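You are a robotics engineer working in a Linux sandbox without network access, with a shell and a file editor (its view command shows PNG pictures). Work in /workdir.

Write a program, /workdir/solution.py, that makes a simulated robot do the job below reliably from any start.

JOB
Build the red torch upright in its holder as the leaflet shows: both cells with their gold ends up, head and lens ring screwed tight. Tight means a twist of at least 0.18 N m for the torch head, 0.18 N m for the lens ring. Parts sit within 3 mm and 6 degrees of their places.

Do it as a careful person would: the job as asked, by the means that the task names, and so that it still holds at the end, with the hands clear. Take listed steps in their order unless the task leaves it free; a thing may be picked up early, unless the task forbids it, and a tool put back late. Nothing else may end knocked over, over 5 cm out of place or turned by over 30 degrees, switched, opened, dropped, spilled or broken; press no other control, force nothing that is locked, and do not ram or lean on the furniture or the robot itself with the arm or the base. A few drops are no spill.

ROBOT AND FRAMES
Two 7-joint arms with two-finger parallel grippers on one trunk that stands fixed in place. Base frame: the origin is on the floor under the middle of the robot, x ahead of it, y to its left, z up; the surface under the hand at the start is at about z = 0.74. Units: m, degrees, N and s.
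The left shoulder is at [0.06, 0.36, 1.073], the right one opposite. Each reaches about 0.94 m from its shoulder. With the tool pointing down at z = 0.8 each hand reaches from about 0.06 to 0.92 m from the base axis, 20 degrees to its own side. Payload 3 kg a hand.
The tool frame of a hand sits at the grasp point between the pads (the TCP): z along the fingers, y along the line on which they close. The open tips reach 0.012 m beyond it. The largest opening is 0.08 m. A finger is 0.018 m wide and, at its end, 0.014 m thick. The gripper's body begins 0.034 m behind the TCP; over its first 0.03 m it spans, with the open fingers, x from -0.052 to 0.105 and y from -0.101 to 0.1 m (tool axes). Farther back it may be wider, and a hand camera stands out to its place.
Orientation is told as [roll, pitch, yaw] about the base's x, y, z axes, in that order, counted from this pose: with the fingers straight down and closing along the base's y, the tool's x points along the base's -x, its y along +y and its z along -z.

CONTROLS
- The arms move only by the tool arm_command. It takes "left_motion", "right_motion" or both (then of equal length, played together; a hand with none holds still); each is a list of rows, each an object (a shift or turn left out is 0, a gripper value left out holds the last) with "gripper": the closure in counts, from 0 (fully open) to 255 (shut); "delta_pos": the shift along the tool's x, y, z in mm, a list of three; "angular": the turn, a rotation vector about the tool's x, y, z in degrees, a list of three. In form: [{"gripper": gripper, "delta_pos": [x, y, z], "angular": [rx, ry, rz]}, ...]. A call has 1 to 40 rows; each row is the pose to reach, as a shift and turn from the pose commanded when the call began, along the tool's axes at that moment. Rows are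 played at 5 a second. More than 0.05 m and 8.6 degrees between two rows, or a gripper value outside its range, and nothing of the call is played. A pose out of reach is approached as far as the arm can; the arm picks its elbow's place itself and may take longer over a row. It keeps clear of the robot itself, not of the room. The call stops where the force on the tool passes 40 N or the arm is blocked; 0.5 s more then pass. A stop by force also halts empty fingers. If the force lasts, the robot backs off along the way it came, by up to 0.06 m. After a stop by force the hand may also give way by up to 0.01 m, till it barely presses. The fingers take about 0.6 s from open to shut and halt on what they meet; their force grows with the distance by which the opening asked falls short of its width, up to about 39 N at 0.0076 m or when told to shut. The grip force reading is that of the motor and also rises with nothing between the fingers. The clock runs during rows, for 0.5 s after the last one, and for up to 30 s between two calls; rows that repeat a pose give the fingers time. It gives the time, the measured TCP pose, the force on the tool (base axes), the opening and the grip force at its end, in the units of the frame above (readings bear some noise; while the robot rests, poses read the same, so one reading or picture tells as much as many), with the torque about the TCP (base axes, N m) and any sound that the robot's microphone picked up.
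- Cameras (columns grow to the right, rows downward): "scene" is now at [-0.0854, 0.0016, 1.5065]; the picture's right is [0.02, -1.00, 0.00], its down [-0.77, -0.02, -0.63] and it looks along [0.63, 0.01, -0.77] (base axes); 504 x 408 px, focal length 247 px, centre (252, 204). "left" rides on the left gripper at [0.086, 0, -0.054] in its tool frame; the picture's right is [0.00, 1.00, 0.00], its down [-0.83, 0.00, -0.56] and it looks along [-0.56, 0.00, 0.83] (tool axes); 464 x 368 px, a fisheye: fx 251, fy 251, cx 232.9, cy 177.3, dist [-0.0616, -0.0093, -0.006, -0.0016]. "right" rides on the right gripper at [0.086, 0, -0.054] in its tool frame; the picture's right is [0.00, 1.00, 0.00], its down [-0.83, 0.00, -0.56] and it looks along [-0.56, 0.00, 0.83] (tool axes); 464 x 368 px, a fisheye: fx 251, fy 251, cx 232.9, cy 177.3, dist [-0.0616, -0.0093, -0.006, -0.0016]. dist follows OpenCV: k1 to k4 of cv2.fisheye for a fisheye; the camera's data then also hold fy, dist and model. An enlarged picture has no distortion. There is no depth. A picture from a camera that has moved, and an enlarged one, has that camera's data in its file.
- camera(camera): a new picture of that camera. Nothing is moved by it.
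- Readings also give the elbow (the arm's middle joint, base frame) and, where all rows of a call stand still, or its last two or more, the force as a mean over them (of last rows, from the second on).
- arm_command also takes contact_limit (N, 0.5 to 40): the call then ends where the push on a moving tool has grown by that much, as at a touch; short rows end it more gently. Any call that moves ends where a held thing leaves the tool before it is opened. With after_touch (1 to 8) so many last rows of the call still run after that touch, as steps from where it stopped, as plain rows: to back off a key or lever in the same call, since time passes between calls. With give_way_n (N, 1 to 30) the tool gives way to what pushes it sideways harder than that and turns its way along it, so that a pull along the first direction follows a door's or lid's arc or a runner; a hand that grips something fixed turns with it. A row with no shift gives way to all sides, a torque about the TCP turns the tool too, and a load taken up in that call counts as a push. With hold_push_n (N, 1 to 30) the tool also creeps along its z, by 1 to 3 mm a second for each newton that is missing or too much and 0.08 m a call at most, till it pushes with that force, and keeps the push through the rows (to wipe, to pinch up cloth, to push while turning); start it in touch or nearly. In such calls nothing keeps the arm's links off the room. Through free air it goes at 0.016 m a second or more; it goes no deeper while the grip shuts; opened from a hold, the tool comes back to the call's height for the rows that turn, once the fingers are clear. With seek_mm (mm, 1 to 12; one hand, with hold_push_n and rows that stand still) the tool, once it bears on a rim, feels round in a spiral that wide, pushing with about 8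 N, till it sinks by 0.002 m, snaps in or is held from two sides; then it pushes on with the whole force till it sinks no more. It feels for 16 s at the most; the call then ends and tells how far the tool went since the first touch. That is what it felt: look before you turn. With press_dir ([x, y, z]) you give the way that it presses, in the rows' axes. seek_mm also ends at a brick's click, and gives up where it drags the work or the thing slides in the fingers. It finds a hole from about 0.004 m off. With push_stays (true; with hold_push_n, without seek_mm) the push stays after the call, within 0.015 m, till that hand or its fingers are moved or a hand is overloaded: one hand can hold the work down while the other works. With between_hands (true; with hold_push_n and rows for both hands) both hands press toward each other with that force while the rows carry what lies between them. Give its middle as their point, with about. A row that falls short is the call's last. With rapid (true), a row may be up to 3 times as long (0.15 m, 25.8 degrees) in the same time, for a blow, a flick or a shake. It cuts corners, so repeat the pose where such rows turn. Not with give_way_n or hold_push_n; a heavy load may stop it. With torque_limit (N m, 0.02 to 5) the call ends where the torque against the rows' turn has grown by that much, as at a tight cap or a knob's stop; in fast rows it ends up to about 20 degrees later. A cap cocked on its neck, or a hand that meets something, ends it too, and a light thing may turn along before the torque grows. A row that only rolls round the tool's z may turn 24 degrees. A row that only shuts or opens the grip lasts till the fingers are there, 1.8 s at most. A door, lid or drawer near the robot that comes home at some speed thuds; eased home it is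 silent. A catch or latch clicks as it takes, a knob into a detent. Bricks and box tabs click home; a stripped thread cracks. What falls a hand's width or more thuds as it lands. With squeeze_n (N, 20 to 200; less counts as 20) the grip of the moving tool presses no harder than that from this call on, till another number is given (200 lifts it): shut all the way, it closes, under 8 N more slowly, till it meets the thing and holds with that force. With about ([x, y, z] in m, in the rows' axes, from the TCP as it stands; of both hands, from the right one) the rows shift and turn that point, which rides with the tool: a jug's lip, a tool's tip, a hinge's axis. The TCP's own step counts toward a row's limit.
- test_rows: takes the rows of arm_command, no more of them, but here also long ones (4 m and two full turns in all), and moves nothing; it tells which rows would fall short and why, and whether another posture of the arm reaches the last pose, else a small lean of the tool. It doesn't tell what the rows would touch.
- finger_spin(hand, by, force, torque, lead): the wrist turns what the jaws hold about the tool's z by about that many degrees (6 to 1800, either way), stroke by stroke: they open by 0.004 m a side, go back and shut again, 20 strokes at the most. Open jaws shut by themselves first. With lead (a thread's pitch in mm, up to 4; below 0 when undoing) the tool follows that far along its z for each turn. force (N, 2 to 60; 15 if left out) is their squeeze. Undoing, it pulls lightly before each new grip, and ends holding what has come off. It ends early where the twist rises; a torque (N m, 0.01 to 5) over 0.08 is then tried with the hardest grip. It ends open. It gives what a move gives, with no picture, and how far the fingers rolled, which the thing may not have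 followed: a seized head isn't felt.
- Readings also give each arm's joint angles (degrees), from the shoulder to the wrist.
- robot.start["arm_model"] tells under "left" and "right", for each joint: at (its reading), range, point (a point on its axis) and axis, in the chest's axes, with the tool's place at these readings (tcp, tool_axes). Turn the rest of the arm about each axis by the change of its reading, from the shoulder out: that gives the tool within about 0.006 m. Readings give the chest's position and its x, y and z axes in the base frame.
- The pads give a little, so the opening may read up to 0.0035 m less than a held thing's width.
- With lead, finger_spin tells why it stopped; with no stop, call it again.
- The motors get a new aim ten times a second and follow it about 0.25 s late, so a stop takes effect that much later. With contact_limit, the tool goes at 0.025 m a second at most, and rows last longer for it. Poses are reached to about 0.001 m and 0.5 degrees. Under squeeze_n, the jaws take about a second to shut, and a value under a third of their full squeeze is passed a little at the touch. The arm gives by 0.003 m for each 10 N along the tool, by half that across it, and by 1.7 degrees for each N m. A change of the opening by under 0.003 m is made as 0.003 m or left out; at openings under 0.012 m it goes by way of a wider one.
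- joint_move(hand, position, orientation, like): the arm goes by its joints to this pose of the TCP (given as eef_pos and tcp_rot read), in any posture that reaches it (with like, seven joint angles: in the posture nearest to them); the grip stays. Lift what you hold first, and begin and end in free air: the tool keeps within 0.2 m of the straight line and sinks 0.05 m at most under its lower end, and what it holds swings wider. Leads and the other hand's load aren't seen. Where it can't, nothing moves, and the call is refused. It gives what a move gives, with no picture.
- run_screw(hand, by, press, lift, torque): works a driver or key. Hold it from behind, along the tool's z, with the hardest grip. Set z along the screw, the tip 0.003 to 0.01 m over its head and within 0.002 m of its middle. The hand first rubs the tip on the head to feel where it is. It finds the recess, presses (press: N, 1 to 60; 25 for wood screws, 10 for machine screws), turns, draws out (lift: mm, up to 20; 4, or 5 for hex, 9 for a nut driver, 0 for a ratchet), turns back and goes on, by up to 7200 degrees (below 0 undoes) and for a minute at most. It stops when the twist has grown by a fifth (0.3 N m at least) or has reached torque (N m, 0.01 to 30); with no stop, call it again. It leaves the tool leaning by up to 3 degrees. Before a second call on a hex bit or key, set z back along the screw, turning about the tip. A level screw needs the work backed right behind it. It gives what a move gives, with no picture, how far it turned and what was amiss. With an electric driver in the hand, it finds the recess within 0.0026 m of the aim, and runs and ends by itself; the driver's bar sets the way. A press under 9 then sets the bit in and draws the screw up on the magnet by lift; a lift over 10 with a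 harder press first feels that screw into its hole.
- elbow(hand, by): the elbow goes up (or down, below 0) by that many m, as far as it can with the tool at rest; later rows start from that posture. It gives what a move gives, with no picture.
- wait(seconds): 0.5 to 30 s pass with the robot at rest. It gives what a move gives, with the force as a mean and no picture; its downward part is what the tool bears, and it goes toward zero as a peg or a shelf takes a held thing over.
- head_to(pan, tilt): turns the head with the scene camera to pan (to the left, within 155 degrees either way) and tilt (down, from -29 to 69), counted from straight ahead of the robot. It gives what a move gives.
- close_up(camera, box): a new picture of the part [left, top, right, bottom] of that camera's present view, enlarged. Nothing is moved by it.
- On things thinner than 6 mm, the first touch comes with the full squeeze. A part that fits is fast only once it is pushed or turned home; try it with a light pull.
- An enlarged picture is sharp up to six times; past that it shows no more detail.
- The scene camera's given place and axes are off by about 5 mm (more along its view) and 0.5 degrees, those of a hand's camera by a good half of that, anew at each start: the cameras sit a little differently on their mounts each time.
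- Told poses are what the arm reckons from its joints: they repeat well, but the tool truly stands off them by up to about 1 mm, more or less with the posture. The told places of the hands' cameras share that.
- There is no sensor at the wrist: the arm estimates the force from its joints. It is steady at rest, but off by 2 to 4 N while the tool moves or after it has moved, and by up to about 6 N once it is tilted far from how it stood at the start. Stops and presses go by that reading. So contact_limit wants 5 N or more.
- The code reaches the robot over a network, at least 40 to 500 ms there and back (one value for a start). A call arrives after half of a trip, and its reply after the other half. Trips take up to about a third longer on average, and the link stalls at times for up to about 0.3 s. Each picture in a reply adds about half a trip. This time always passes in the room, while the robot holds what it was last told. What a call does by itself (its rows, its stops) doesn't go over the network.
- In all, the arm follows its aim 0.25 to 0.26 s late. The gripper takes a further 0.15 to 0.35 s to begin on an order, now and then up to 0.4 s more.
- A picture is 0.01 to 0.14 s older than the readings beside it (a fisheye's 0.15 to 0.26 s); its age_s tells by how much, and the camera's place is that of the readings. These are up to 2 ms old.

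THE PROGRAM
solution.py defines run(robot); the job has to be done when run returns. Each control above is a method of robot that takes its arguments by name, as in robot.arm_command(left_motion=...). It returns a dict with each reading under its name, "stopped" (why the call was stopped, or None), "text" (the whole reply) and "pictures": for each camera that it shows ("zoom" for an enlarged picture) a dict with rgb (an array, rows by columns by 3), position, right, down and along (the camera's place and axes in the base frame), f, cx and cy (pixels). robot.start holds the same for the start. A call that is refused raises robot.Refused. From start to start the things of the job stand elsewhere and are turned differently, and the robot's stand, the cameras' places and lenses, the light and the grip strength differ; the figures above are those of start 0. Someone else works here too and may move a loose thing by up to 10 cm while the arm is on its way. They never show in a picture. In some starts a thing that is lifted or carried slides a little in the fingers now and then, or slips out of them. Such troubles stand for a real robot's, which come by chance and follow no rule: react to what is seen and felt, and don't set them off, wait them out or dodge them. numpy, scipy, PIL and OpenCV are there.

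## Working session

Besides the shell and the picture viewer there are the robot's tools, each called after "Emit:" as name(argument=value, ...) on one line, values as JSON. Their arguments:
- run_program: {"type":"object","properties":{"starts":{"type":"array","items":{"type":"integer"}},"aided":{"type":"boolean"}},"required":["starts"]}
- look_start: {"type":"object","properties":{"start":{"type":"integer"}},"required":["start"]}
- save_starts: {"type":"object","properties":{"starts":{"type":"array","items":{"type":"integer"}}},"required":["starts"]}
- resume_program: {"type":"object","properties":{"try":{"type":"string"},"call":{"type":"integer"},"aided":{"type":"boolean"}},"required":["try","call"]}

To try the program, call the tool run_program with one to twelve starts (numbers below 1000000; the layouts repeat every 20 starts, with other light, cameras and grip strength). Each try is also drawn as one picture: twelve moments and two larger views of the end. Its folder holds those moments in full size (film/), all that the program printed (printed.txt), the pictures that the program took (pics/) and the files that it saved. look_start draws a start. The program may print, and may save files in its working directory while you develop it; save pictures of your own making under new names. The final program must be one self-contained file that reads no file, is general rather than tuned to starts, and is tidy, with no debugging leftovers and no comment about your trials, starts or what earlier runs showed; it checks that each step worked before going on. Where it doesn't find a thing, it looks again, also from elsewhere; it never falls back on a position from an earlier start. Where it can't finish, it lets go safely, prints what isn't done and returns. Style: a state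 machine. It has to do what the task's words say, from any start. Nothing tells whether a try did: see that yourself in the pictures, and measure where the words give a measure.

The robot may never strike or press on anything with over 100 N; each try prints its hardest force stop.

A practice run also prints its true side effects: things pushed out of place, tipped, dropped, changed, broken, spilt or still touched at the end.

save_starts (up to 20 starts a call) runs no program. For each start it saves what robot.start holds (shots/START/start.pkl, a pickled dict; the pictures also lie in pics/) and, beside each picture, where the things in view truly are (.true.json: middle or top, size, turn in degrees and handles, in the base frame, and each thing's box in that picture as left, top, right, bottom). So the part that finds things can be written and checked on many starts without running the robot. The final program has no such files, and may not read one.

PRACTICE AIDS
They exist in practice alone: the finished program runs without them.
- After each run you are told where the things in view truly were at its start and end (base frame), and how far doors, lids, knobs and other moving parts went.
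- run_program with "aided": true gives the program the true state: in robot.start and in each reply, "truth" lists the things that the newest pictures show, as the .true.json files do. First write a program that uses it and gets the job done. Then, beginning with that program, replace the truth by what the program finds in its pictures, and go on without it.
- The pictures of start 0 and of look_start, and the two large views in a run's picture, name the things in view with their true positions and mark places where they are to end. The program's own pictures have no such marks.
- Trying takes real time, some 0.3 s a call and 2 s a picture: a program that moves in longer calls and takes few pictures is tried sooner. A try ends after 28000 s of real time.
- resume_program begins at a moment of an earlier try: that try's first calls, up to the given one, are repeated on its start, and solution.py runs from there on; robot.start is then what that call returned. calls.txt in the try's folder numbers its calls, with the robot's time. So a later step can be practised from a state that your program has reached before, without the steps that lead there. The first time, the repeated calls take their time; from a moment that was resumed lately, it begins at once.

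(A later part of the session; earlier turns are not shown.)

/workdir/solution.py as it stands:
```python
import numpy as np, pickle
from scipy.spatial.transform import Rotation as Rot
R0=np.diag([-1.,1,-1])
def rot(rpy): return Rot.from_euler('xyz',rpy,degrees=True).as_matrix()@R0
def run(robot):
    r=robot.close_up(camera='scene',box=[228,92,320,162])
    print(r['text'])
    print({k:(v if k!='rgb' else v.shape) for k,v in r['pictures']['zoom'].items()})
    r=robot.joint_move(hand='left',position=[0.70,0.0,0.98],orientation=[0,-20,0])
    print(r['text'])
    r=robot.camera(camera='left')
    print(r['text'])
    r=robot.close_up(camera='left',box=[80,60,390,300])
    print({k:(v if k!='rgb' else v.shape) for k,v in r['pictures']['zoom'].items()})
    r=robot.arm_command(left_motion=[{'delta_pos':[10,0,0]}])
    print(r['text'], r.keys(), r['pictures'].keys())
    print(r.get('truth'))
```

```bash
cd /workdir && ls -R runs/002_start8; cat runs/002_start8/calls.txt; head -60 runs/002_start8/printed.txt
```

```text
runs/002_start8:
calls.txt
film
film.png
pics
printed.txt
solution.py

runs/002_start8/film:
00_0s.png
01_0s.png
02_0s.png
03_5s.png
04_5s.png
05_5s.png
06_5s.png
07_5s.png
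08_5s.png
09_5s.png
10_5s.png
11_5s.png

runs/002_start8/pics:
000_left.json
000_left.png
000_right.json
000_right.png
000_scene.json
000_scene.png
001_zoom.json
001_zoom.png
003_left.json
003_left.png
004_zoom.json
004_zoom.png
1 0.3 s close_up
2 2.4 s joint_move
3 2.9 s camera
4 3.6 s close_up
5 5.1 s arm_command
5.48 times; it has an f, cx and cy of its own
{'position': array([-0.0845, -0.0022,  1.5078]), 'right': array([-0.0277, -0.9996,  0.    ]), 'down': array([-0.7627,  0.0211, -0.6464]), 'along': array([ 0.6462, -0.0179, -0.763 ]), 'f': 1267.3, 'cx': 131.5, 'cy': 625.8, 'age_s': 0.044, 'rgb': (408, 504, 3)}
time: 2.4
left_eef_pos: [0.7, -0.0002, 0.9798]
left_tcp_rot: [-0.1, -20.0, 0.0]
left_ft_force: [-1.9, -1.1, 1.2]
left_ft_torque: [-0.06, -0.23, 0.17]
left_finger_gap: 0.0799
left_grasp_force: 0.1
left_joint angles: [31.8, 29.9, -1.3, 95.4, -15.3, 38.4, 41.4]
left_elbow: [0.2562, 0.241, 1.3061]
right_eef_pos: [0.4937, -0.3333, 1.0765]
right_tcp_rot: [0.0, 0.0, -0.1]
right_ft_force: [-0.3, -0.1, 0.3]
right_ft_torque: [-0.04, -0.1, 0.04]
right_finger_gap: 0.0799
right_grasp_force: 0.2
right_joint angles: [-0.5, -19.8, 3.8, 138.9, 1.5, 60.9, 2.4]
right_elbow: [0.0299, -0.354, 1.3982]
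chest position: [-0.0, -0.0001, 1.073]
chest axes: [[1.0, -0.0003, -0.0001], [0.0003, 1.0, 0.0], [0.0001, 0.0, 1.0]]
head pan, tilt: [-1.6, 49.7]
taken
{'position': array([6.0060e-01, 1.0000e-03, 1.0005e+00]), 'right': array([-6.0e-04,  1.0e+00, -2.5e-03]), 'down': array([0.585 , 0.0024, 0.811 ]), 'along': array([ 0.811, -0.001, -0.585]), 'f': 271.5, 'cx': 226.9, 'cy': 226.4, 'age_s': 0.166, 'rgb': (464, 464, 3)}
time: 5.1
left_eef_pos: [0.6909, 0.0004, 0.977]
left_tcp_rot: [-0.1, -20.1, 0.0]
left_ft_force: [-0.7, -0.8, 2.2]
left_ft_torque: [0.04, -0.09, 0.3]
left_finger_gap: 0.0799
left_grasp_force: 0.0
left_joint angles: [32.2, 28.7, -1.4, 97.8, -15.8, 37.2, 42.3]
left_elbow: [0.251, 0.2422, 1.311]
right_eef_pos: [0.4937, -0.3333, 1.0765]
right_tcp_rot: [0.0, 0.0, 0.0]
right_ft_force: [-0.2, -0.3, 0.3]
right_ft_torque: [-0.01, -0.09, 0.06]
right_finger_gap: 0.0799
right_grasp_force: 0.1
right_joint angles: [-0.5, -19.8, 3.8, 138.9, 1.5, 60.9, 2.3]
right_elbow: [0.0299, -0.354, 1.3982]
left joints allow a turn about the tool's z of: [270.0, -110.0]
chest position: [-0.0001, -0.0, 1.073]
chest axes: [[1.0, 0.0, 0.0], [0.0, 1.0, 0.0], [0.0, 0.0, 1.0]]
head pan, tilt: [-1.6, 49.7] dict_keys(['stopped', 'text', 'time', 'left_eef_pos', 'left_tcp_rot', 'left_ft_force', 'left_ft_torque', 'left_finger_gap', 'left_grasp_force', 'left_joint angles', 'left_elbow', 'right_eef_pos', 'right_tcp_rot', 'right_ft_force', 'right_ft_torque', 'right_finger_gap', 'right_grasp_force', 'right_joint angles', 'right_elbow', "left joints allow a turn about the tool's z of", 'chest position', 'chest axes', 'head pan, tilt', 'truth', 'pictures']) dict_keys([])
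[{'name': 'torch barrel', 'centre': [0.513, 0.028, 0.808], 'size': [0.04, 0.035, 0.136], 'yaw': 66.0, 'tilt': 0, 'foot_top_z': [0.74, 0.876]}, {'name': 'round cell', 'centre': [0.702, 0.096, 0.765], 'size': [0.026, 0.026, 0.05], 'yaw': 33.0, 'tilt': 0, 'foot_top_z': [0.74, 0.79]}, {'name': 'round cell', 'centre': [0.688, 0.185, 0.765], 'size': [0.026, 0.026, 0.05], 'yaw': 131.0, 'tilt': 0, 'foot_top_z': [0.74, 0.79]}, {'name': 'lamp insert', 'centre': [0.627, 0.051, 0.75], 'size': [0.031, 0.031, 0.02], 'yaw': 59.0, 'tilt': 0, 'foot_top_z': [0.74, 0.76]}, {'name': 'mirror cup', 'centre': [0.715, -0.131, 0.758], 'size': [0.047, 0.047, 0.036], 'yaw': 177.0, 'tilt': 0, 'foot_top_z': [0.74, 0.776]}, {'name': 'torch head', 'centre': [0.568, -0.045, 0.765], 'size': [0.05, 0.05, 0.051], 'yaw': 92.0, 'tilt': 0, 'foot_top_z': [0.74, 0.791]}, {'name': 'lens ring', 'centre': [0.684, -0.321, 0.749], 'size': [0.056, 0.056, 0.018], 'yaw': -175.0, 'tilt': 0, 'foot_top_z': [0.74, 0.758]}, {'name': 'lantern globe', 'centre': [0.59, -0.425, 0.782], 'size': [0.058, 0.058, 0.085], 'yaw': -90.0, 'tilt': 0, 'foot_top_z': [0.74, 0.825]}, {'name': 'leaflet', 'centre': [0.976, -0.151, 0.873], 'size': [0.42, 0.193, 0.265], 'yaw': -84.0, 'tilt': 0, 'foot_top_z': [0.74, 1.005]}, {'name': 'diffuser', 'centre': [0.58, -0.53, 0.775], 'size': [0.036, 0.036, 0.07], 'yaw': -90.0, 'tilt': 0, 'foot_top_z': [0.74, 0.81]}, {'name': 'lantern hood', 'centre': [0.74, -0.46, 0.763], 'size': [0.108, 0.108, 0.047], 'yaw': -90.0, 'tilt': 0, 'foot_top_z': [0.74, 0.787]}, {'name': 'thumb nut', 'centre': [0.55, -0.62, 0.748], 'size': [0.026, 0.026, 0.017], 'yaw': -90.0, 'tilt': 0, 'foot_top_z': [0.74, 0.757]}]
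```

View /workdir/runs/002_start8/pics/001_zoom.png

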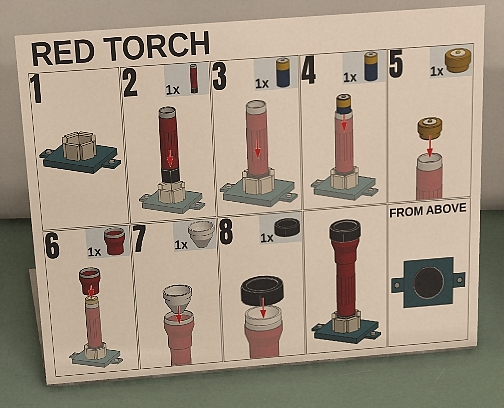

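View /workdir/runs/002_start8/pics/004_zoom.png

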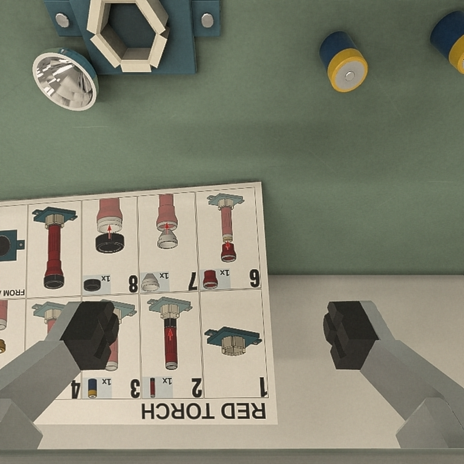

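View /workdir/runs/002_start8/film.png

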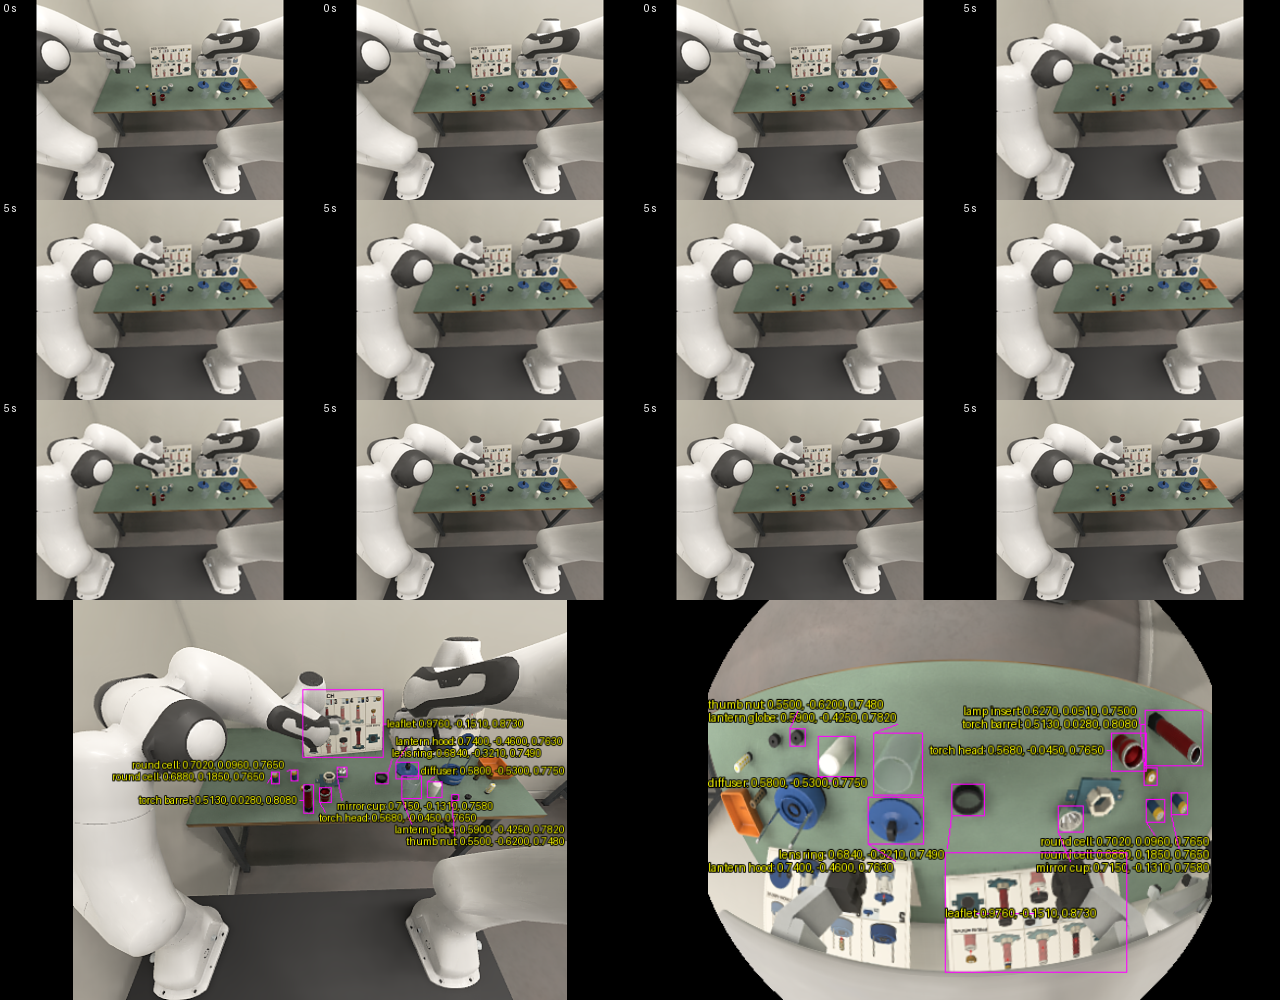

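View /workdir/view/scenes1.png

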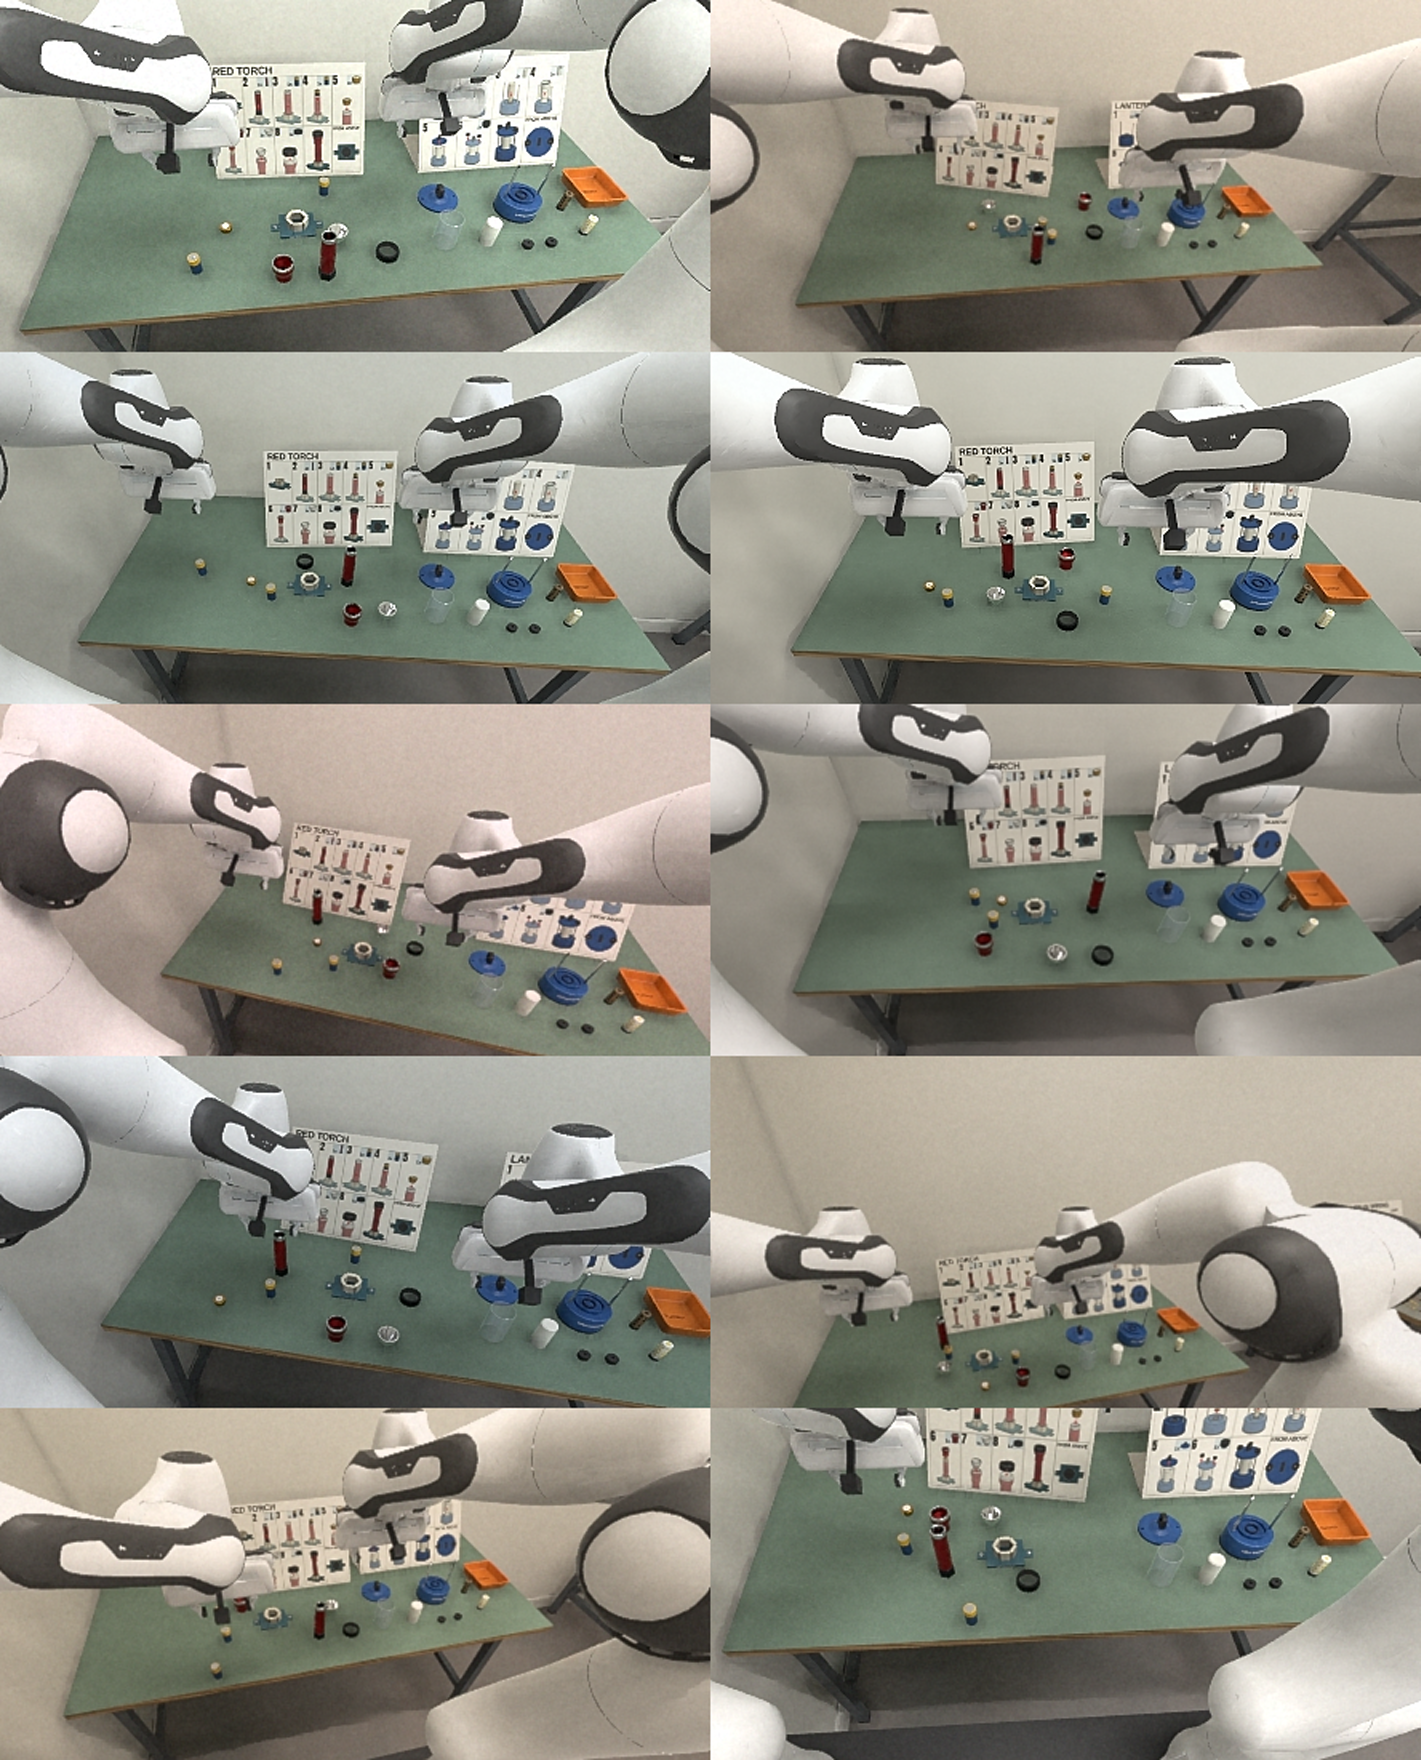

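```bash
cd /workdir && mkdir -p dev && cat > dev/base.py <<'EOF'
import numpy as np, pickle, cv2
from scipy.spatial.transform import Rotation as Rot
R0=np.diag([-1.,1,-1])
def rot(rpy): return Rot.from_euler('xyz',rpy,degrees=True).as_matrix()@R0
def rpy(R): return Rot.from_matrix(R@R0.T).as_euler('xyz',degrees=True)
CAM=np.array([0.086,0,-0.054])
def project(pic,P):
    d=np.atleast_2d(P)-pic['position']
    x,y,z=d@pic['right'],d@pic['down'],d@pic['along']
    if pic.get('model')=='fisheye':
        r=np.hypot(x,y)+1e-12; th=np.arctan2(r,z); k=pic['dist']
        td=th*(1+k[0]*th**2+k[1]*th**4+k[2]*th**6+k[3]*th**8)
        return np.c_[pic['cx']+pic['f']*td*x/r,pic['cy']+pic['fy']*td*y/r]
    return np.c_[pic['cx']+pic['f']*x/z,pic['cy']+pic['f']*y/z]
def truth(r,name):
    return [t for t in r['truth'] if t['name']==name]
def zoom_on(robot,cam,P,rad):
    pic=robot.camera(camera=cam)['pictures'][cam]
    c=project(pic,P)[0]; h=pic['f']*rad/np.linalg.norm(np.array(P)-pic['position'])
    r=robot.close_up(camera=cam,box=[int(c[0]-h),int(c[1]-h),int(c[0]+h),int(c[1]+h)])
    return r
EOF
cat dev/base.py > solution.py; cat >> solution.py <<'EOF'
def run(robot):
    T={}
    for t in robot.start['truth']: T.setdefault(t['name'],t)
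    # leaflet panels
    r=robot.joint_move(hand='right',position=[0.5,-0.45,1.1],orientation=[0,0,0])
    r=robot.joint_move(hand='left',position=[0.72,-0.12,1.0],orientation=[0,-35,0])
    robot.camera(camera='left')
    for box in ([130,40,240,150],[220,40,330,150],[130,120,240,230],[220,120,330,230]):
        robot.close_up(camera='left',box=box)
    for name,P,rad in [('holder',[0.655,-0.06,0.76],0.07)]+[(n,T[n]['centre'],0.075 if 'barrel' in n else 0.04) for n in ['torch barrel','round cell','lamp insert','mirror cup','torch head','lens ring']]:
        P=np.array(P)
        for pitch,dist in ((20,0.25),(-20,0.27)):
            R=rot([0,pitch,0]); al=R@np.array([-0.56,0,0.83])
            c=P-al*dist; p=c-R@CAM
            p[2]=max(p[2],0.92)
            hand='left'
            try:
                r=robot.joint_move(hand=hand,position=list(p),orientation=[0,pitch,0])
            except robot.Refused as e:
                print('ref',e); continue
            r=zoom_on(robot,hand,P,rad)
            print(name,pitch,p,r['text'])
EOF
```

```text
(no output)
```

Emit:
run_program(starts=[8], aided=true)

```text
start 8: the program ran to its end; ended at 58 s after 43 calls; force stops 0; side effects: none; picture: runs/003_start8/film.png
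truly, at the start (base frame, m): torch barrel middle [0.513, 0.028, 0.808], turned 66.0 degrees; round cell middle [0.702, 0.096, 0.765], turned 33.0 degrees; round cell middle [0.688, 0.185, 0.765], turned 131.0 degrees; lamp insert middle [0.627, 0.051, 0.75], turned 59.0 degrees; mirror cup middle [0.715, -0.131, 0.758], turned 177.0 degrees; torch head middle [0.568, -0.045, 0.765], turned 92.0 degrees; lens ring middle [0.684, -0.321, 0.749], turned -175.0 degrees; lantern globe middle [0.59, -0.425, 0.782], turned -90.0 degrees; diffuser middle [0.58, -0.53, 0.775], turned -90.0 degrees; lantern hood middle [0.74, -0.46, 0.763], turned -90.0 degrees; thumb nut middle [0.55, -0.62, 0.748], turned -90.0 degrees
truly, at the end (base frame, m): torch barrel middle [0.513, 0.028, 0.808], turned 66.0 degrees; round cell middle [0.702, 0.096, 0.765], turned 33.0 degrees; round cell middle [0.688, 0.185, 0.765], turned 131.0 degrees; lamp insert middle [0.627, 0.051, 0.75], turned 59.0 degrees; mirror cup middle [0.715, -0.131, 0.758], turned 177.0 degrees; torch head middle [0.568, -0.045, 0.765], turned 92.0 degrees; lens ring middle [0.684, -0.321, 0.749], turned -175.0 degrees; lantern globe middle [0.59, -0.425, 0.782], turned -90.0 degrees; diffuser middle [0.58, -0.53, 0.775], turned -90.0 degrees; thumb nut middle [0.55, -0.62, 0.748], turned -90.0 degrees; thumb nut middle [0.55, -0.68, 0.748], turned -90.0 degrees; lantern hood middle [0.74, -0.46, 0.763], turned -90.0 degrees; lantern base middle [0.68, -0.65, 0.815], turned -90.0 degrees
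holder 20 [ 0.65675669 -0.06        0.92271191] 3.08 times; it has an f, cx and cy of its own
holder -20 [ 0.53555441 -0.06        0.92      ] 3.53 times; it has an f, cx and cy of its own
torch barrel 20 [0.51475669 0.028      0.97071191] 2.85 times; it has an f, cx and cy of its own
torch barrel -20 [0.39355441 0.028      0.945542  ] 3.10 times; it has an f, cx and cy of its own
round cell 20 [0.70375669 0.096      0.92771191] 5.68 times; it has an f, cx and cy of its own
round cell -20 [0.58255441 0.096      0.92      ] 6.30 times; it has an f, cx and cy of its own
lamp insert 20 [0.62875669 0.051      0.92      ] 5.82 times; it has an f, cx and cy of its own
lamp insert -20 [0.50755441 0.051      0.92      ] 6.53 times; it has an f, cx and cy of its own
ref it found no way there; nothing moved
mirror cup -20 [ 0.59555441 -0.131       0.92      ] 6.47 times; it has an f, cx and cy of its own
torch head 20 [ 0.56975669 -0.045       0.92771191] 5.68 times; it has an f, cx and cy of its own
torch head -20 [ 0.44855441 -0.045       0.92      ] 6.39 times; it has an f, cx and cy of its own
ref it found no way there; nothing moved
ref it found no way there; nothing moved
```

```bash
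cd /workdir && cat > dev/mont.py <<'EOF'
import sys,cv2,numpy as np
def mont(files,out,cols=3,size=464):
    ims=[]
    for f in files:
        im=cv2.imread(f) if isinstance(f,str) else f
        s=size/max(im.shape[:2]); im=cv2.resize(im,None,fx=s,fy=s,interpolation=cv2.INTER_AREA if s<1 else cv2.INTER_CUBIC)
        c=np.zeros((size,size,3),np.uint8); c[:im.shape[0],:im.shape[1]]=im[:size,:size]
        if isinstance(f,str): cv2.putText(c,'/'.join(f.split('/')[-3::2]),(4,14),0,0.45,(0,255,255),1)
        ims.append(c)
    while len(ims)%cols: ims.append(np.zeros((size,size,3),np.uint8))
    cv2.imwrite(out,np.vstack([np.hstack(ims[i:i+cols]) for i in range(0,len(ims),cols)]))
if __name__=='__main__':
    mont(sys.argv[4:],sys.argv[1],int(sys.argv[2]),int(sys.argv[3]))
EOF
Z=(runs/003_start8/pics/*zoom.png); python3 dev/mont.py view/a.png 2 464 ${Z[@]:0:4}; python3 dev/mont.py view/b.png 4 464 ${Z[@]:4}
```

```text
(no output)
```

View /workdir/view/a.png

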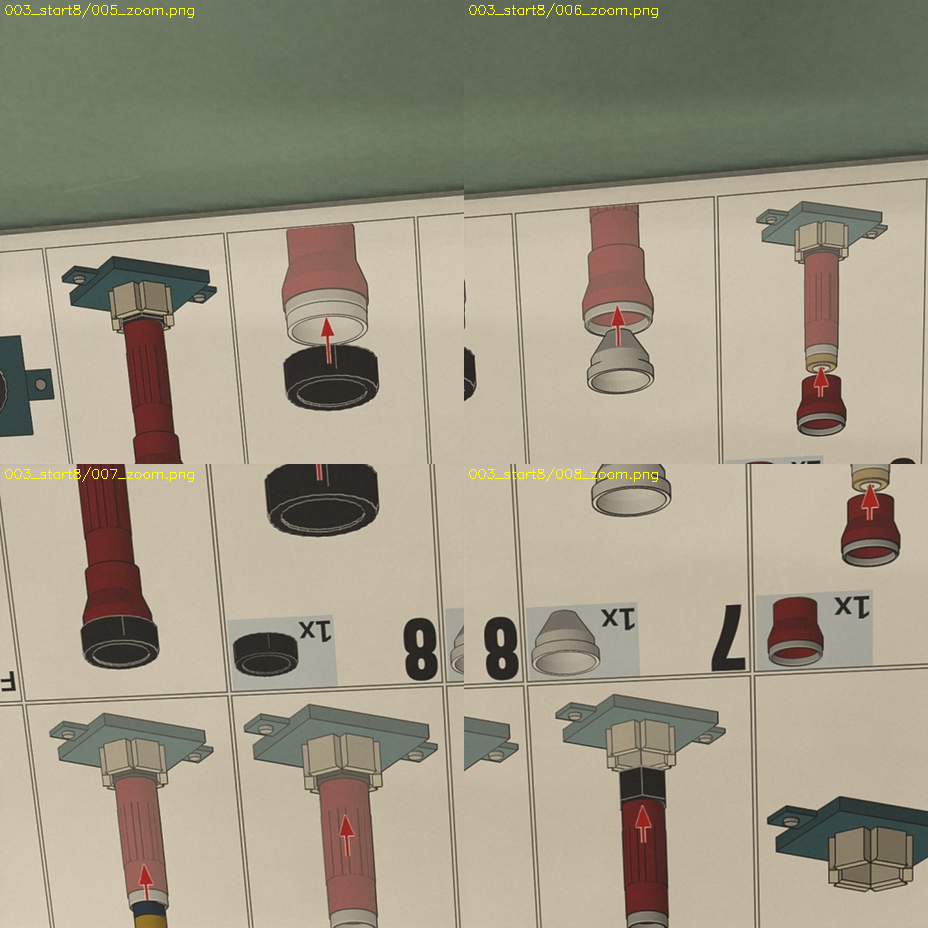

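View /workdir/view/b.png

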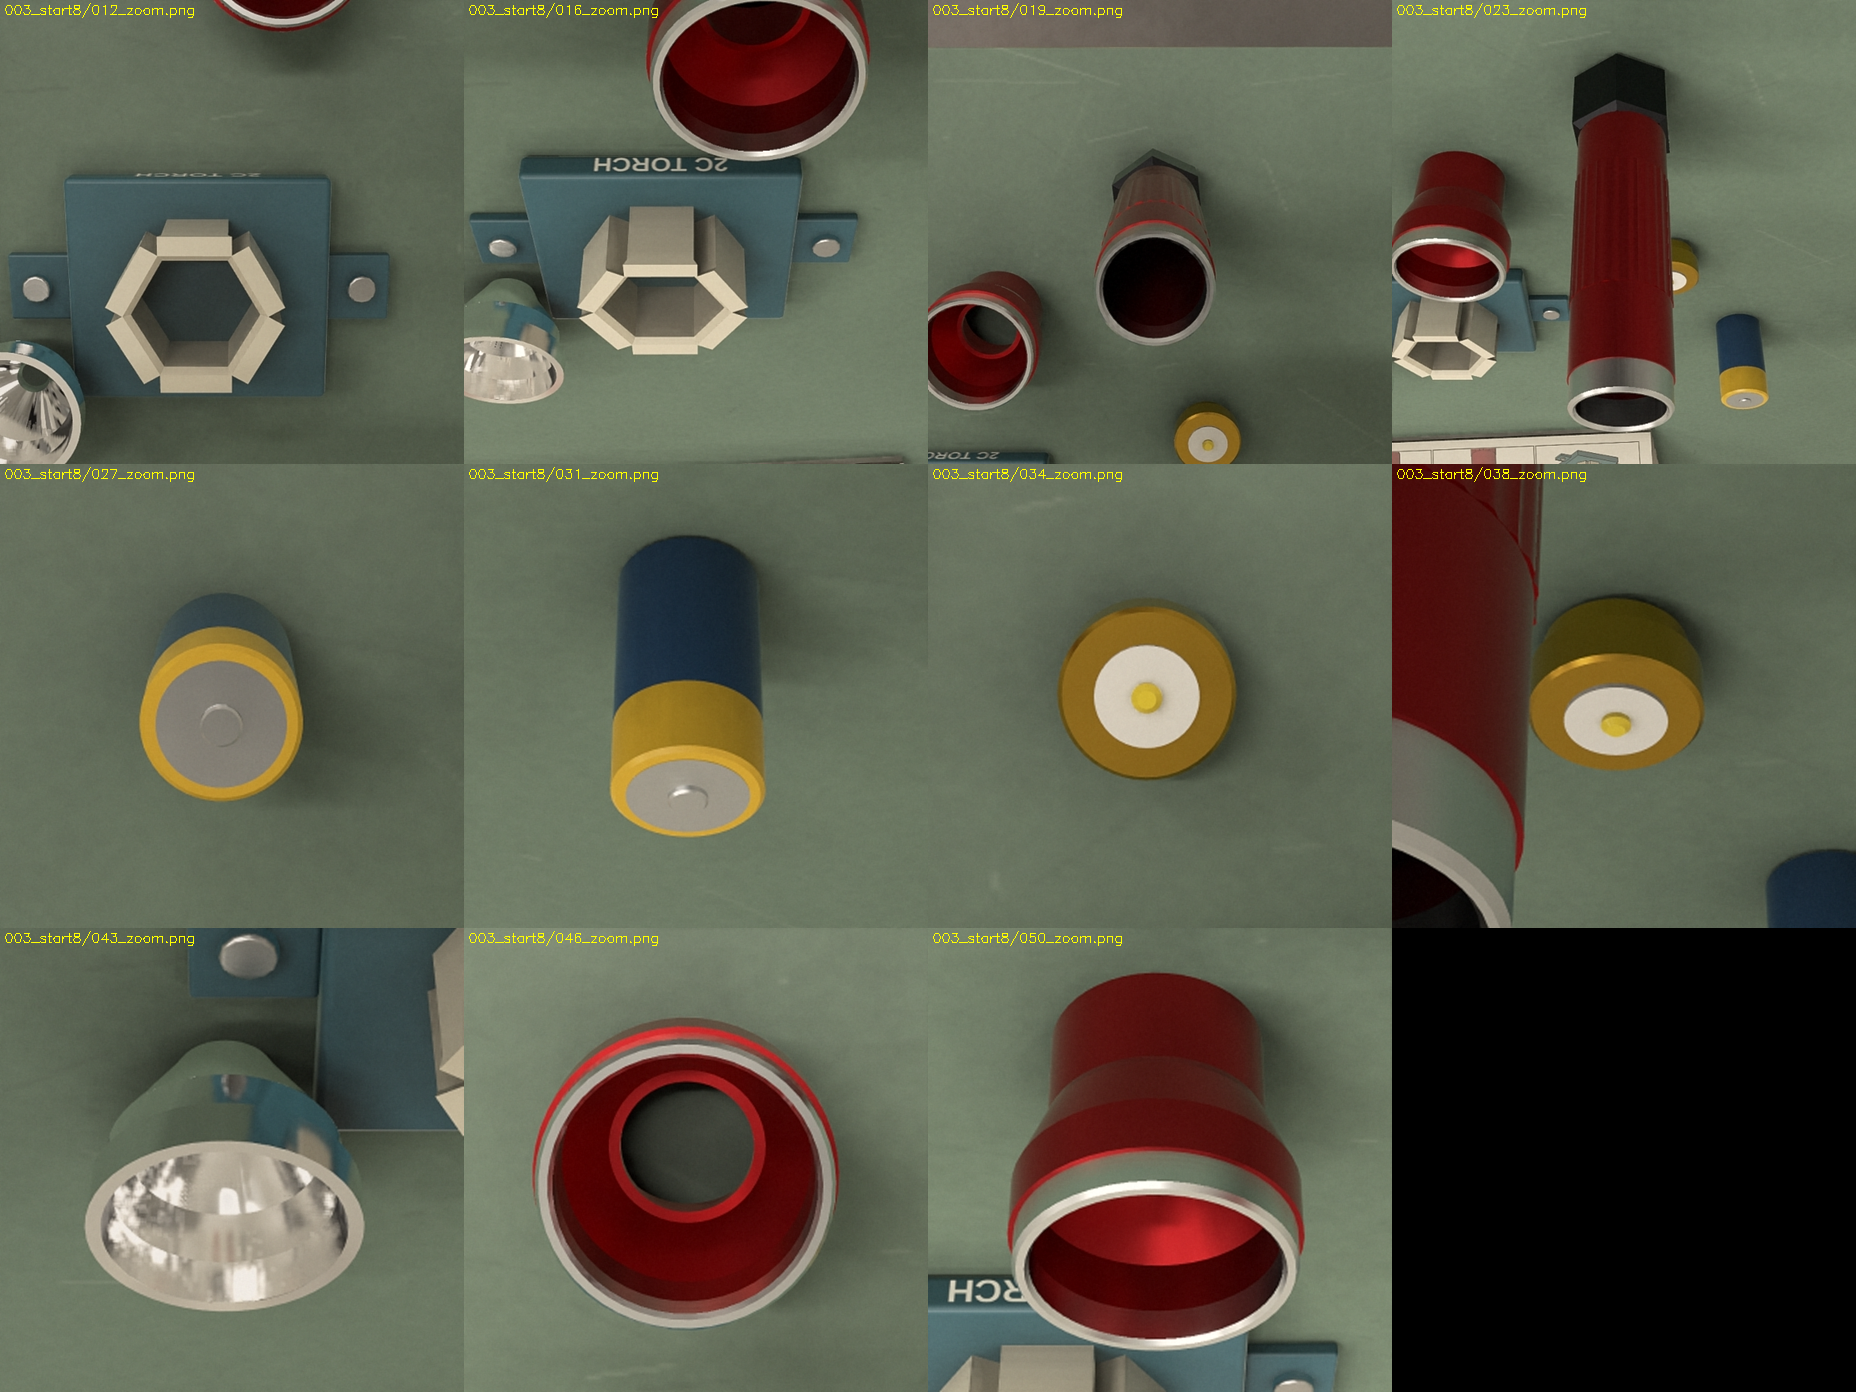

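```bash
cd /workdir && cat > dev/base.py <<'EOF'
import numpy as np, pickle, cv2, time
from scipy.spatial.transform import Rotation as Rot
R0=np.diag([-1.,1,-1])
def rot(rpy): return Rot.from_euler('xyz',rpy,degrees=True).as_matrix()@R0
def rpy(R): return Rot.from_matrix(R@R0.T).as_euler('xyz',degrees=True)
def Rz(a): return Rot.from_euler('z',a,degrees=True).as_matrix()
CAM=np.array([0.086,0,-0.054])
def project(pic,P):
    d=np.atleast_2d(P)-pic['position']
    x,y,z=d@pic['right'],d@pic['down'],d@pic['along']
    if pic.get('model')=='fisheye':
        r=np.hypot(x,y)+1e-12; th=np.arctan2(r,z); k=pic['dist']
        td=th*(1+k[0]*th**2+k[1]*th**4+k[2]*th**6+k[3]*th**8)
        return np.c_[pic['cx']+pic['f']*td*x/r,pic['cy']+pic['fy']*td*y/r]
    return np.c_[pic['cx']+pic['f']*x/z,pic['cy']+pic['f']*y/z]
LOG=[]
class Arm:
    def __init__(s,robot,hand):
        s.robot,s.hand=robot,hand; s.r=robot.start
        pic=robot.start['pictures'].get(hand) or robot.camera(camera=hand)['pictures'][hand]
        s.lens={k:pic[k] for k in ('f','fy','cx','cy','dist','model')}
        s.cp=s.R.T@(pic['position']-s.p); s.cR=s.R.T@np.c_[pic['right'],pic['down'],pic['along']]
    @property
    def p(s): return np.array(s.r[s.hand+'_eef_pos'])
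    @property
    def R(s): return rot(s.r[s.hand+'_tcp_rot'])
    @property
    def F(s): return np.array(s.r[s.hand+'_ft_force'])
    def say(s,tag=''):
        h=s.hand;r=s.r
        print(f"{r['time']:.1f} {tag} {h} p{r[h+'_eef_pos']} r{r[h+'_tcp_rot']} F{r[h+'_ft_force']} T{r[h+'_ft_torque']} gap {r[h+'_finger_gap']} gf {r[h+'_grasp_force']} stop:{r['stopped']}")
        ex=[l for l in r['text'].split('\n') if not l.startswith(('left_','right_','chest','head pan','time:','left joints','right joints'))]
        if ex: print('      ',ex)
    def rows(s,rows,**kw):
        s.r=s.robot.arm_command(**{s.hand+'_motion':rows},**kw); return s.r
    def line(s,p=None,R=None,step=0.04,turn=8.0,grip=None,hold=0,**kw):
        p=s.p if p is None else np.array(p,float); R=s.R if R is None else R
        while True:
            d=s.R.T@(p-s.p); w=Rot.from_matrix(s.R.T@R).as_rotvec(degrees=True)
            n=max(1,int(np.ceil(max(np.linalg.norm(d)/step,np.linalg.norm(w)/turn))))
            m=min(n,40-hold)
            rows=[{'delta_pos':list(d*1000*i/n),'angular':list(w*i/n)} for i in range(1,m+1)]
            if grip is not None:
                for r in rows: r['gripper']=grip
            s.rows(rows+[rows[-1]]*hold,**kw)
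            if m==n or s.r['stopped']: return s.r
    def grip(s,gap,**kw):
        return s.rows([{'gripper':int(round(255*(1-gap/0.08)))}],**kw)
    def cam(s):
        A=s.R@s.cR
        return dict(s.lens,position=s.p+s.R@s.cp,right=A[:,0],down=A[:,1],along=A[:,2])
    def zoom(s,P,rad,tag=''):
        pic=s.cam(); c=project(pic,P)[0]; h=pic['f']*rad/np.linalg.norm(np.array(P)-pic['position'])
        r=s.robot.close_up(camera=s.hand,box=[int(max(0,c[0]-h)),int(max(0,c[1]-h)),int(min(464,c[0]+h)),int(min(368,c[1]+h))])
        z=dict(r['pictures']['zoom'],tag=tag,hand=s.hand,p=s.p,R=s.R,P=np.array(P),truth=r.get('truth'))
        LOG.append(z); return z
def dump(name='log.pkl'): pickle.dump(LOG,open(name,'wb'))
def truths(r):
    T={}
    for t in r['truth']:
        n=t['name']
        T[n+'2' if n in T else n]=t
    return T
EOF
cat dev/base.py > solution.py; cat >> solution.py <<'EOF'
def run(robot):
    T=truths(robot.start)
    L=Arm(robot,'left');Rr=Arm(robot,'right')
    print(L.cp,L.cR,Rr.cp,Rr.cR)
    L.line([0.45,0.45,1.1])
    H=np.array([0.6,-0.03,0.775])
    Rr.line([0.5,-0.03,1.05]);Rr.say()
    for z in (1.0,0.9):
        for yaw in (0,90,-90,0):
            for pitch in ((0,) if yaw else (0,20)):
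                Rr.line([H[0],H[1],z],Rz(yaw)@rot([0,pitch,0]));Rr.say()
                Rr.zoom(H,0.07,'holder')
    for n in ['lens ring','torch head','mirror cup','round cell']:
        P=np.array(T[n]['centre'])
        Rr.line([Rr.p[0],Rr.p[1],0.93])
        Rr.line([P[0],P[1],0.93],rot([0,0,0]))
        for z,yaw,back in ((0.9,0,-0.086),(0.86,0,0),(0.86,60,0),(0.83,0,0.06)):
            Rr.line([P[0]-back,P[1],z],rot([0,0,yaw]));Rr.say()
            Rr.zoom(P,0.04,n)
    Rr.line([Rr.p[0],Rr.p[1],1.0]);Rr.line([0.45,-0.4,1.1])
    for n in ['lamp insert','torch barrel']:
        P=np.array(T[n]['centre'])
        L.line([L.p[0],L.p[1],1.0])
        L.line([P[0],P[1],1.0],rot([0,0,0]))
        for z,yaw,back in (((0.93,0,-0.086),(0.86,0,0),(0.80,0,0),(0.79,0,0.06)) if 'lamp' in n else ((0.98,0,-0.086),(0.93,0,0),(0.93,-60,0),(0.92,0,0.07))):
            L.line([P[0]-back,P[1],z],rot([0,0,yaw]));L.say()
            L.zoom(P,0.03 if 'lamp' in n else 0.085,n)
    dump()
EOF
```

```text
(no output)
```

Emit:
run_program(starts=[0], aided=true)

```text
start 0: the program ran to its end; ended at 88 s after 88 calls; force stops 0; side effects: none; picture: runs/004_start0/film.png
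truly, at the start (base frame, m): torch barrel middle [0.634, 0.269, 0.808], turned -122.0 degrees; round cell middle [0.476, -0.089, 0.765], turned -83.0 degrees; round cell middle [0.517, 0.31, 0.765], turned 32.0 degrees; lamp insert middle [0.56, 0.157, 0.75], turned 143.0 degrees; mirror cup middle [0.513, 0.041, 0.758], turned -2.0 degrees; torch head middle [0.569, -0.206, 0.765], turned -101.0 degrees; lens ring middle [0.563, -0.098, 0.749], turned -133.0 degrees; lantern globe middle [0.54, -0.325, 0.782], turned -90.0 degrees; leaflet middle [0.806, -0.037, 0.873], turned -99.0 degrees; diffuser middle [0.53, -0.43, 0.775], turned -90.0 degrees; lantern hood middle [0.69, -0.36, 0.763], turned -90.0 degrees
truly, at the end (base frame, m): torch barrel middle [0.634, 0.269, 0.808], turned -122.0 degrees; round cell middle [0.476, -0.089, 0.765], turned -83.0 degrees; round cell middle [0.517, 0.31, 0.765], turned 32.0 degrees; lamp insert middle [0.56, 0.157, 0.75], turned 143.0 degrees; mirror cup middle [0.513, 0.041, 0.758], turned -2.0 degrees; torch head middle [0.569, -0.206, 0.765], turned -101.0 degrees; lens ring middle [0.563, -0.098, 0.749], turned -133.0 degrees; lantern globe middle [0.54, -0.325, 0.782], turned -90.0 degrees; diffuser middle [0.53, -0.43, 0.775], turned -90.0 degrees; leaflet middle [0.806, -0.037, 0.873], turned -99.0 degrees; lantern hood middle [0.69, -0.36, 0.763], turned -90.0 degrees
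as far as the arm can: row 1 (row 1: joint 7 at its end (1 is at the shoulder); short by 0.007 m and 8.0 degrees)']
56.7  right p[0.5986, -0.0307, 0.93] r[0.3, -0.2, -79.4] F[-3.0, 2.4, 1.2] T[-0.5, -0.25, -0.07] gap 0.08 gf 0.0 stop:None
       ['right hand out of reach, approached as far as the arm can: row 1 (row 1: joint 7 at its end (1 is at the shoulder); short by 0.019 m and 8.0 degrees)']
59.7  right p[0.5986, -0.0307, 0.93] r[0.3, -0.2, -79.5] F[-3.1, 2.4, 1.2] T[-0.51, -0.28, -0.1] gap 0.08 gf 0.0 stop:None
       ['right hand out of reach, approached as far as the arm can: row 1 (row 1: joint 7 at its end (1 is at the shoulder); short by 0.008 m and 8.0 degrees)']
60.9  right p[0.5986, -0.0307, 0.93] r[0.3, -0.2, -79.4] F[-3.0, 2.5, 1.3] T[-0.51, -0.27, -0.08] gap 0.08 gf 0.1 stop:None
       ['right hand out of reach, approached as far as the arm can: row 1 (row 1: joint 7 at its end (1 is at the shoulder); short by 0.015 m and 8.0 degrees)']
62.1  right p[0.5986, -0.0307, 0.93] r[0.3, -0.2, -79.5] F[-3.0, 2.5, 1.1] T[-0.51, -0.25, -0.08] gap 0.08 gf 0.0 stop:None
       ['right hand out of reach, approached as far as the arm can: row 1 (row 1: joint 7 at its end (1 is at the shoulder); short by 0.008 m and 8.0 degrees)']
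63.3  right p[0.5986, -0.0307, 0.9299] r[0.3, -0.2, -79.4] F[-3.0, 2.5, 1.3] T[-0.53, -0.25, -0.09] gap 0.08 gf 0.1 stop:None
       ['right hand out of reach, approached as far as the arm can: row 1 (row 1: joint 7 at its end (1 is at the shoulder); short by 0.022 m and 8.0 degrees)']
71.5  left p[0.6455, 0.1572, 0.9301] r[0.0, 0.1, 0.0] F[0.8, 1.5, 0.4] T[-0.11, 0.12, 0.05] gap 0.08 gf 0.1 stop:None
73.1  left p[0.5597, 0.157, 0.8596] r[-0.1, -0.2, 0.0] F[-1.2, -0.1, -0.6] T[0.11, -0.13, 0.11] gap 0.08 gf 0.1 stop:None
74.5  left p[0.5608, 0.1563, 0.8001] r[0.0, -0.1, -0.1] F[1.5, 0.1, -1.2] T[0.05, 0.16, 0.11] gap 0.08 gf 0.0 stop:None
76.0  left p[0.4991, 0.1577, 0.79] r[-0.1, 0.2, 0.0] F[1.4, -0.5, -0.6] T[0.2, 0.1, -0.01] gap 0.08 gf 0.1 stop:None
81.2  left p[0.7204, 0.2689, 0.98] r[-0.1, -0.1, -0.1] F[-1.0, 2.9, 0.2] T[-0.35, -0.04, 0.14] gap 0.08 gf 0.1 stop:None
82.8  left p[0.6334, 0.269, 0.9301] r[0.2, -0.4, 0.3] F[2.1, -0.3, -0.4] T[0.07, 0.22, 0.06] gap 0.08 gf 0.1 stop:None
85.4  left p[0.635, 0.2688, 0.9302] r[-0.2, 0.0, -60.1] F[0.3, 2.1, -1.1] T[-0.21, -0.01, 0.01] gap 0.08 gf 0.1 stop:None
88.1  left p[0.5629, 0.2688, 0.9199] r[0.3, -0.1, 0.4] F[2.0, 0.6, -1.9] T[-0.01, 0.15, 0.05] gap 0.08 gf 0.0 stop:None
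```

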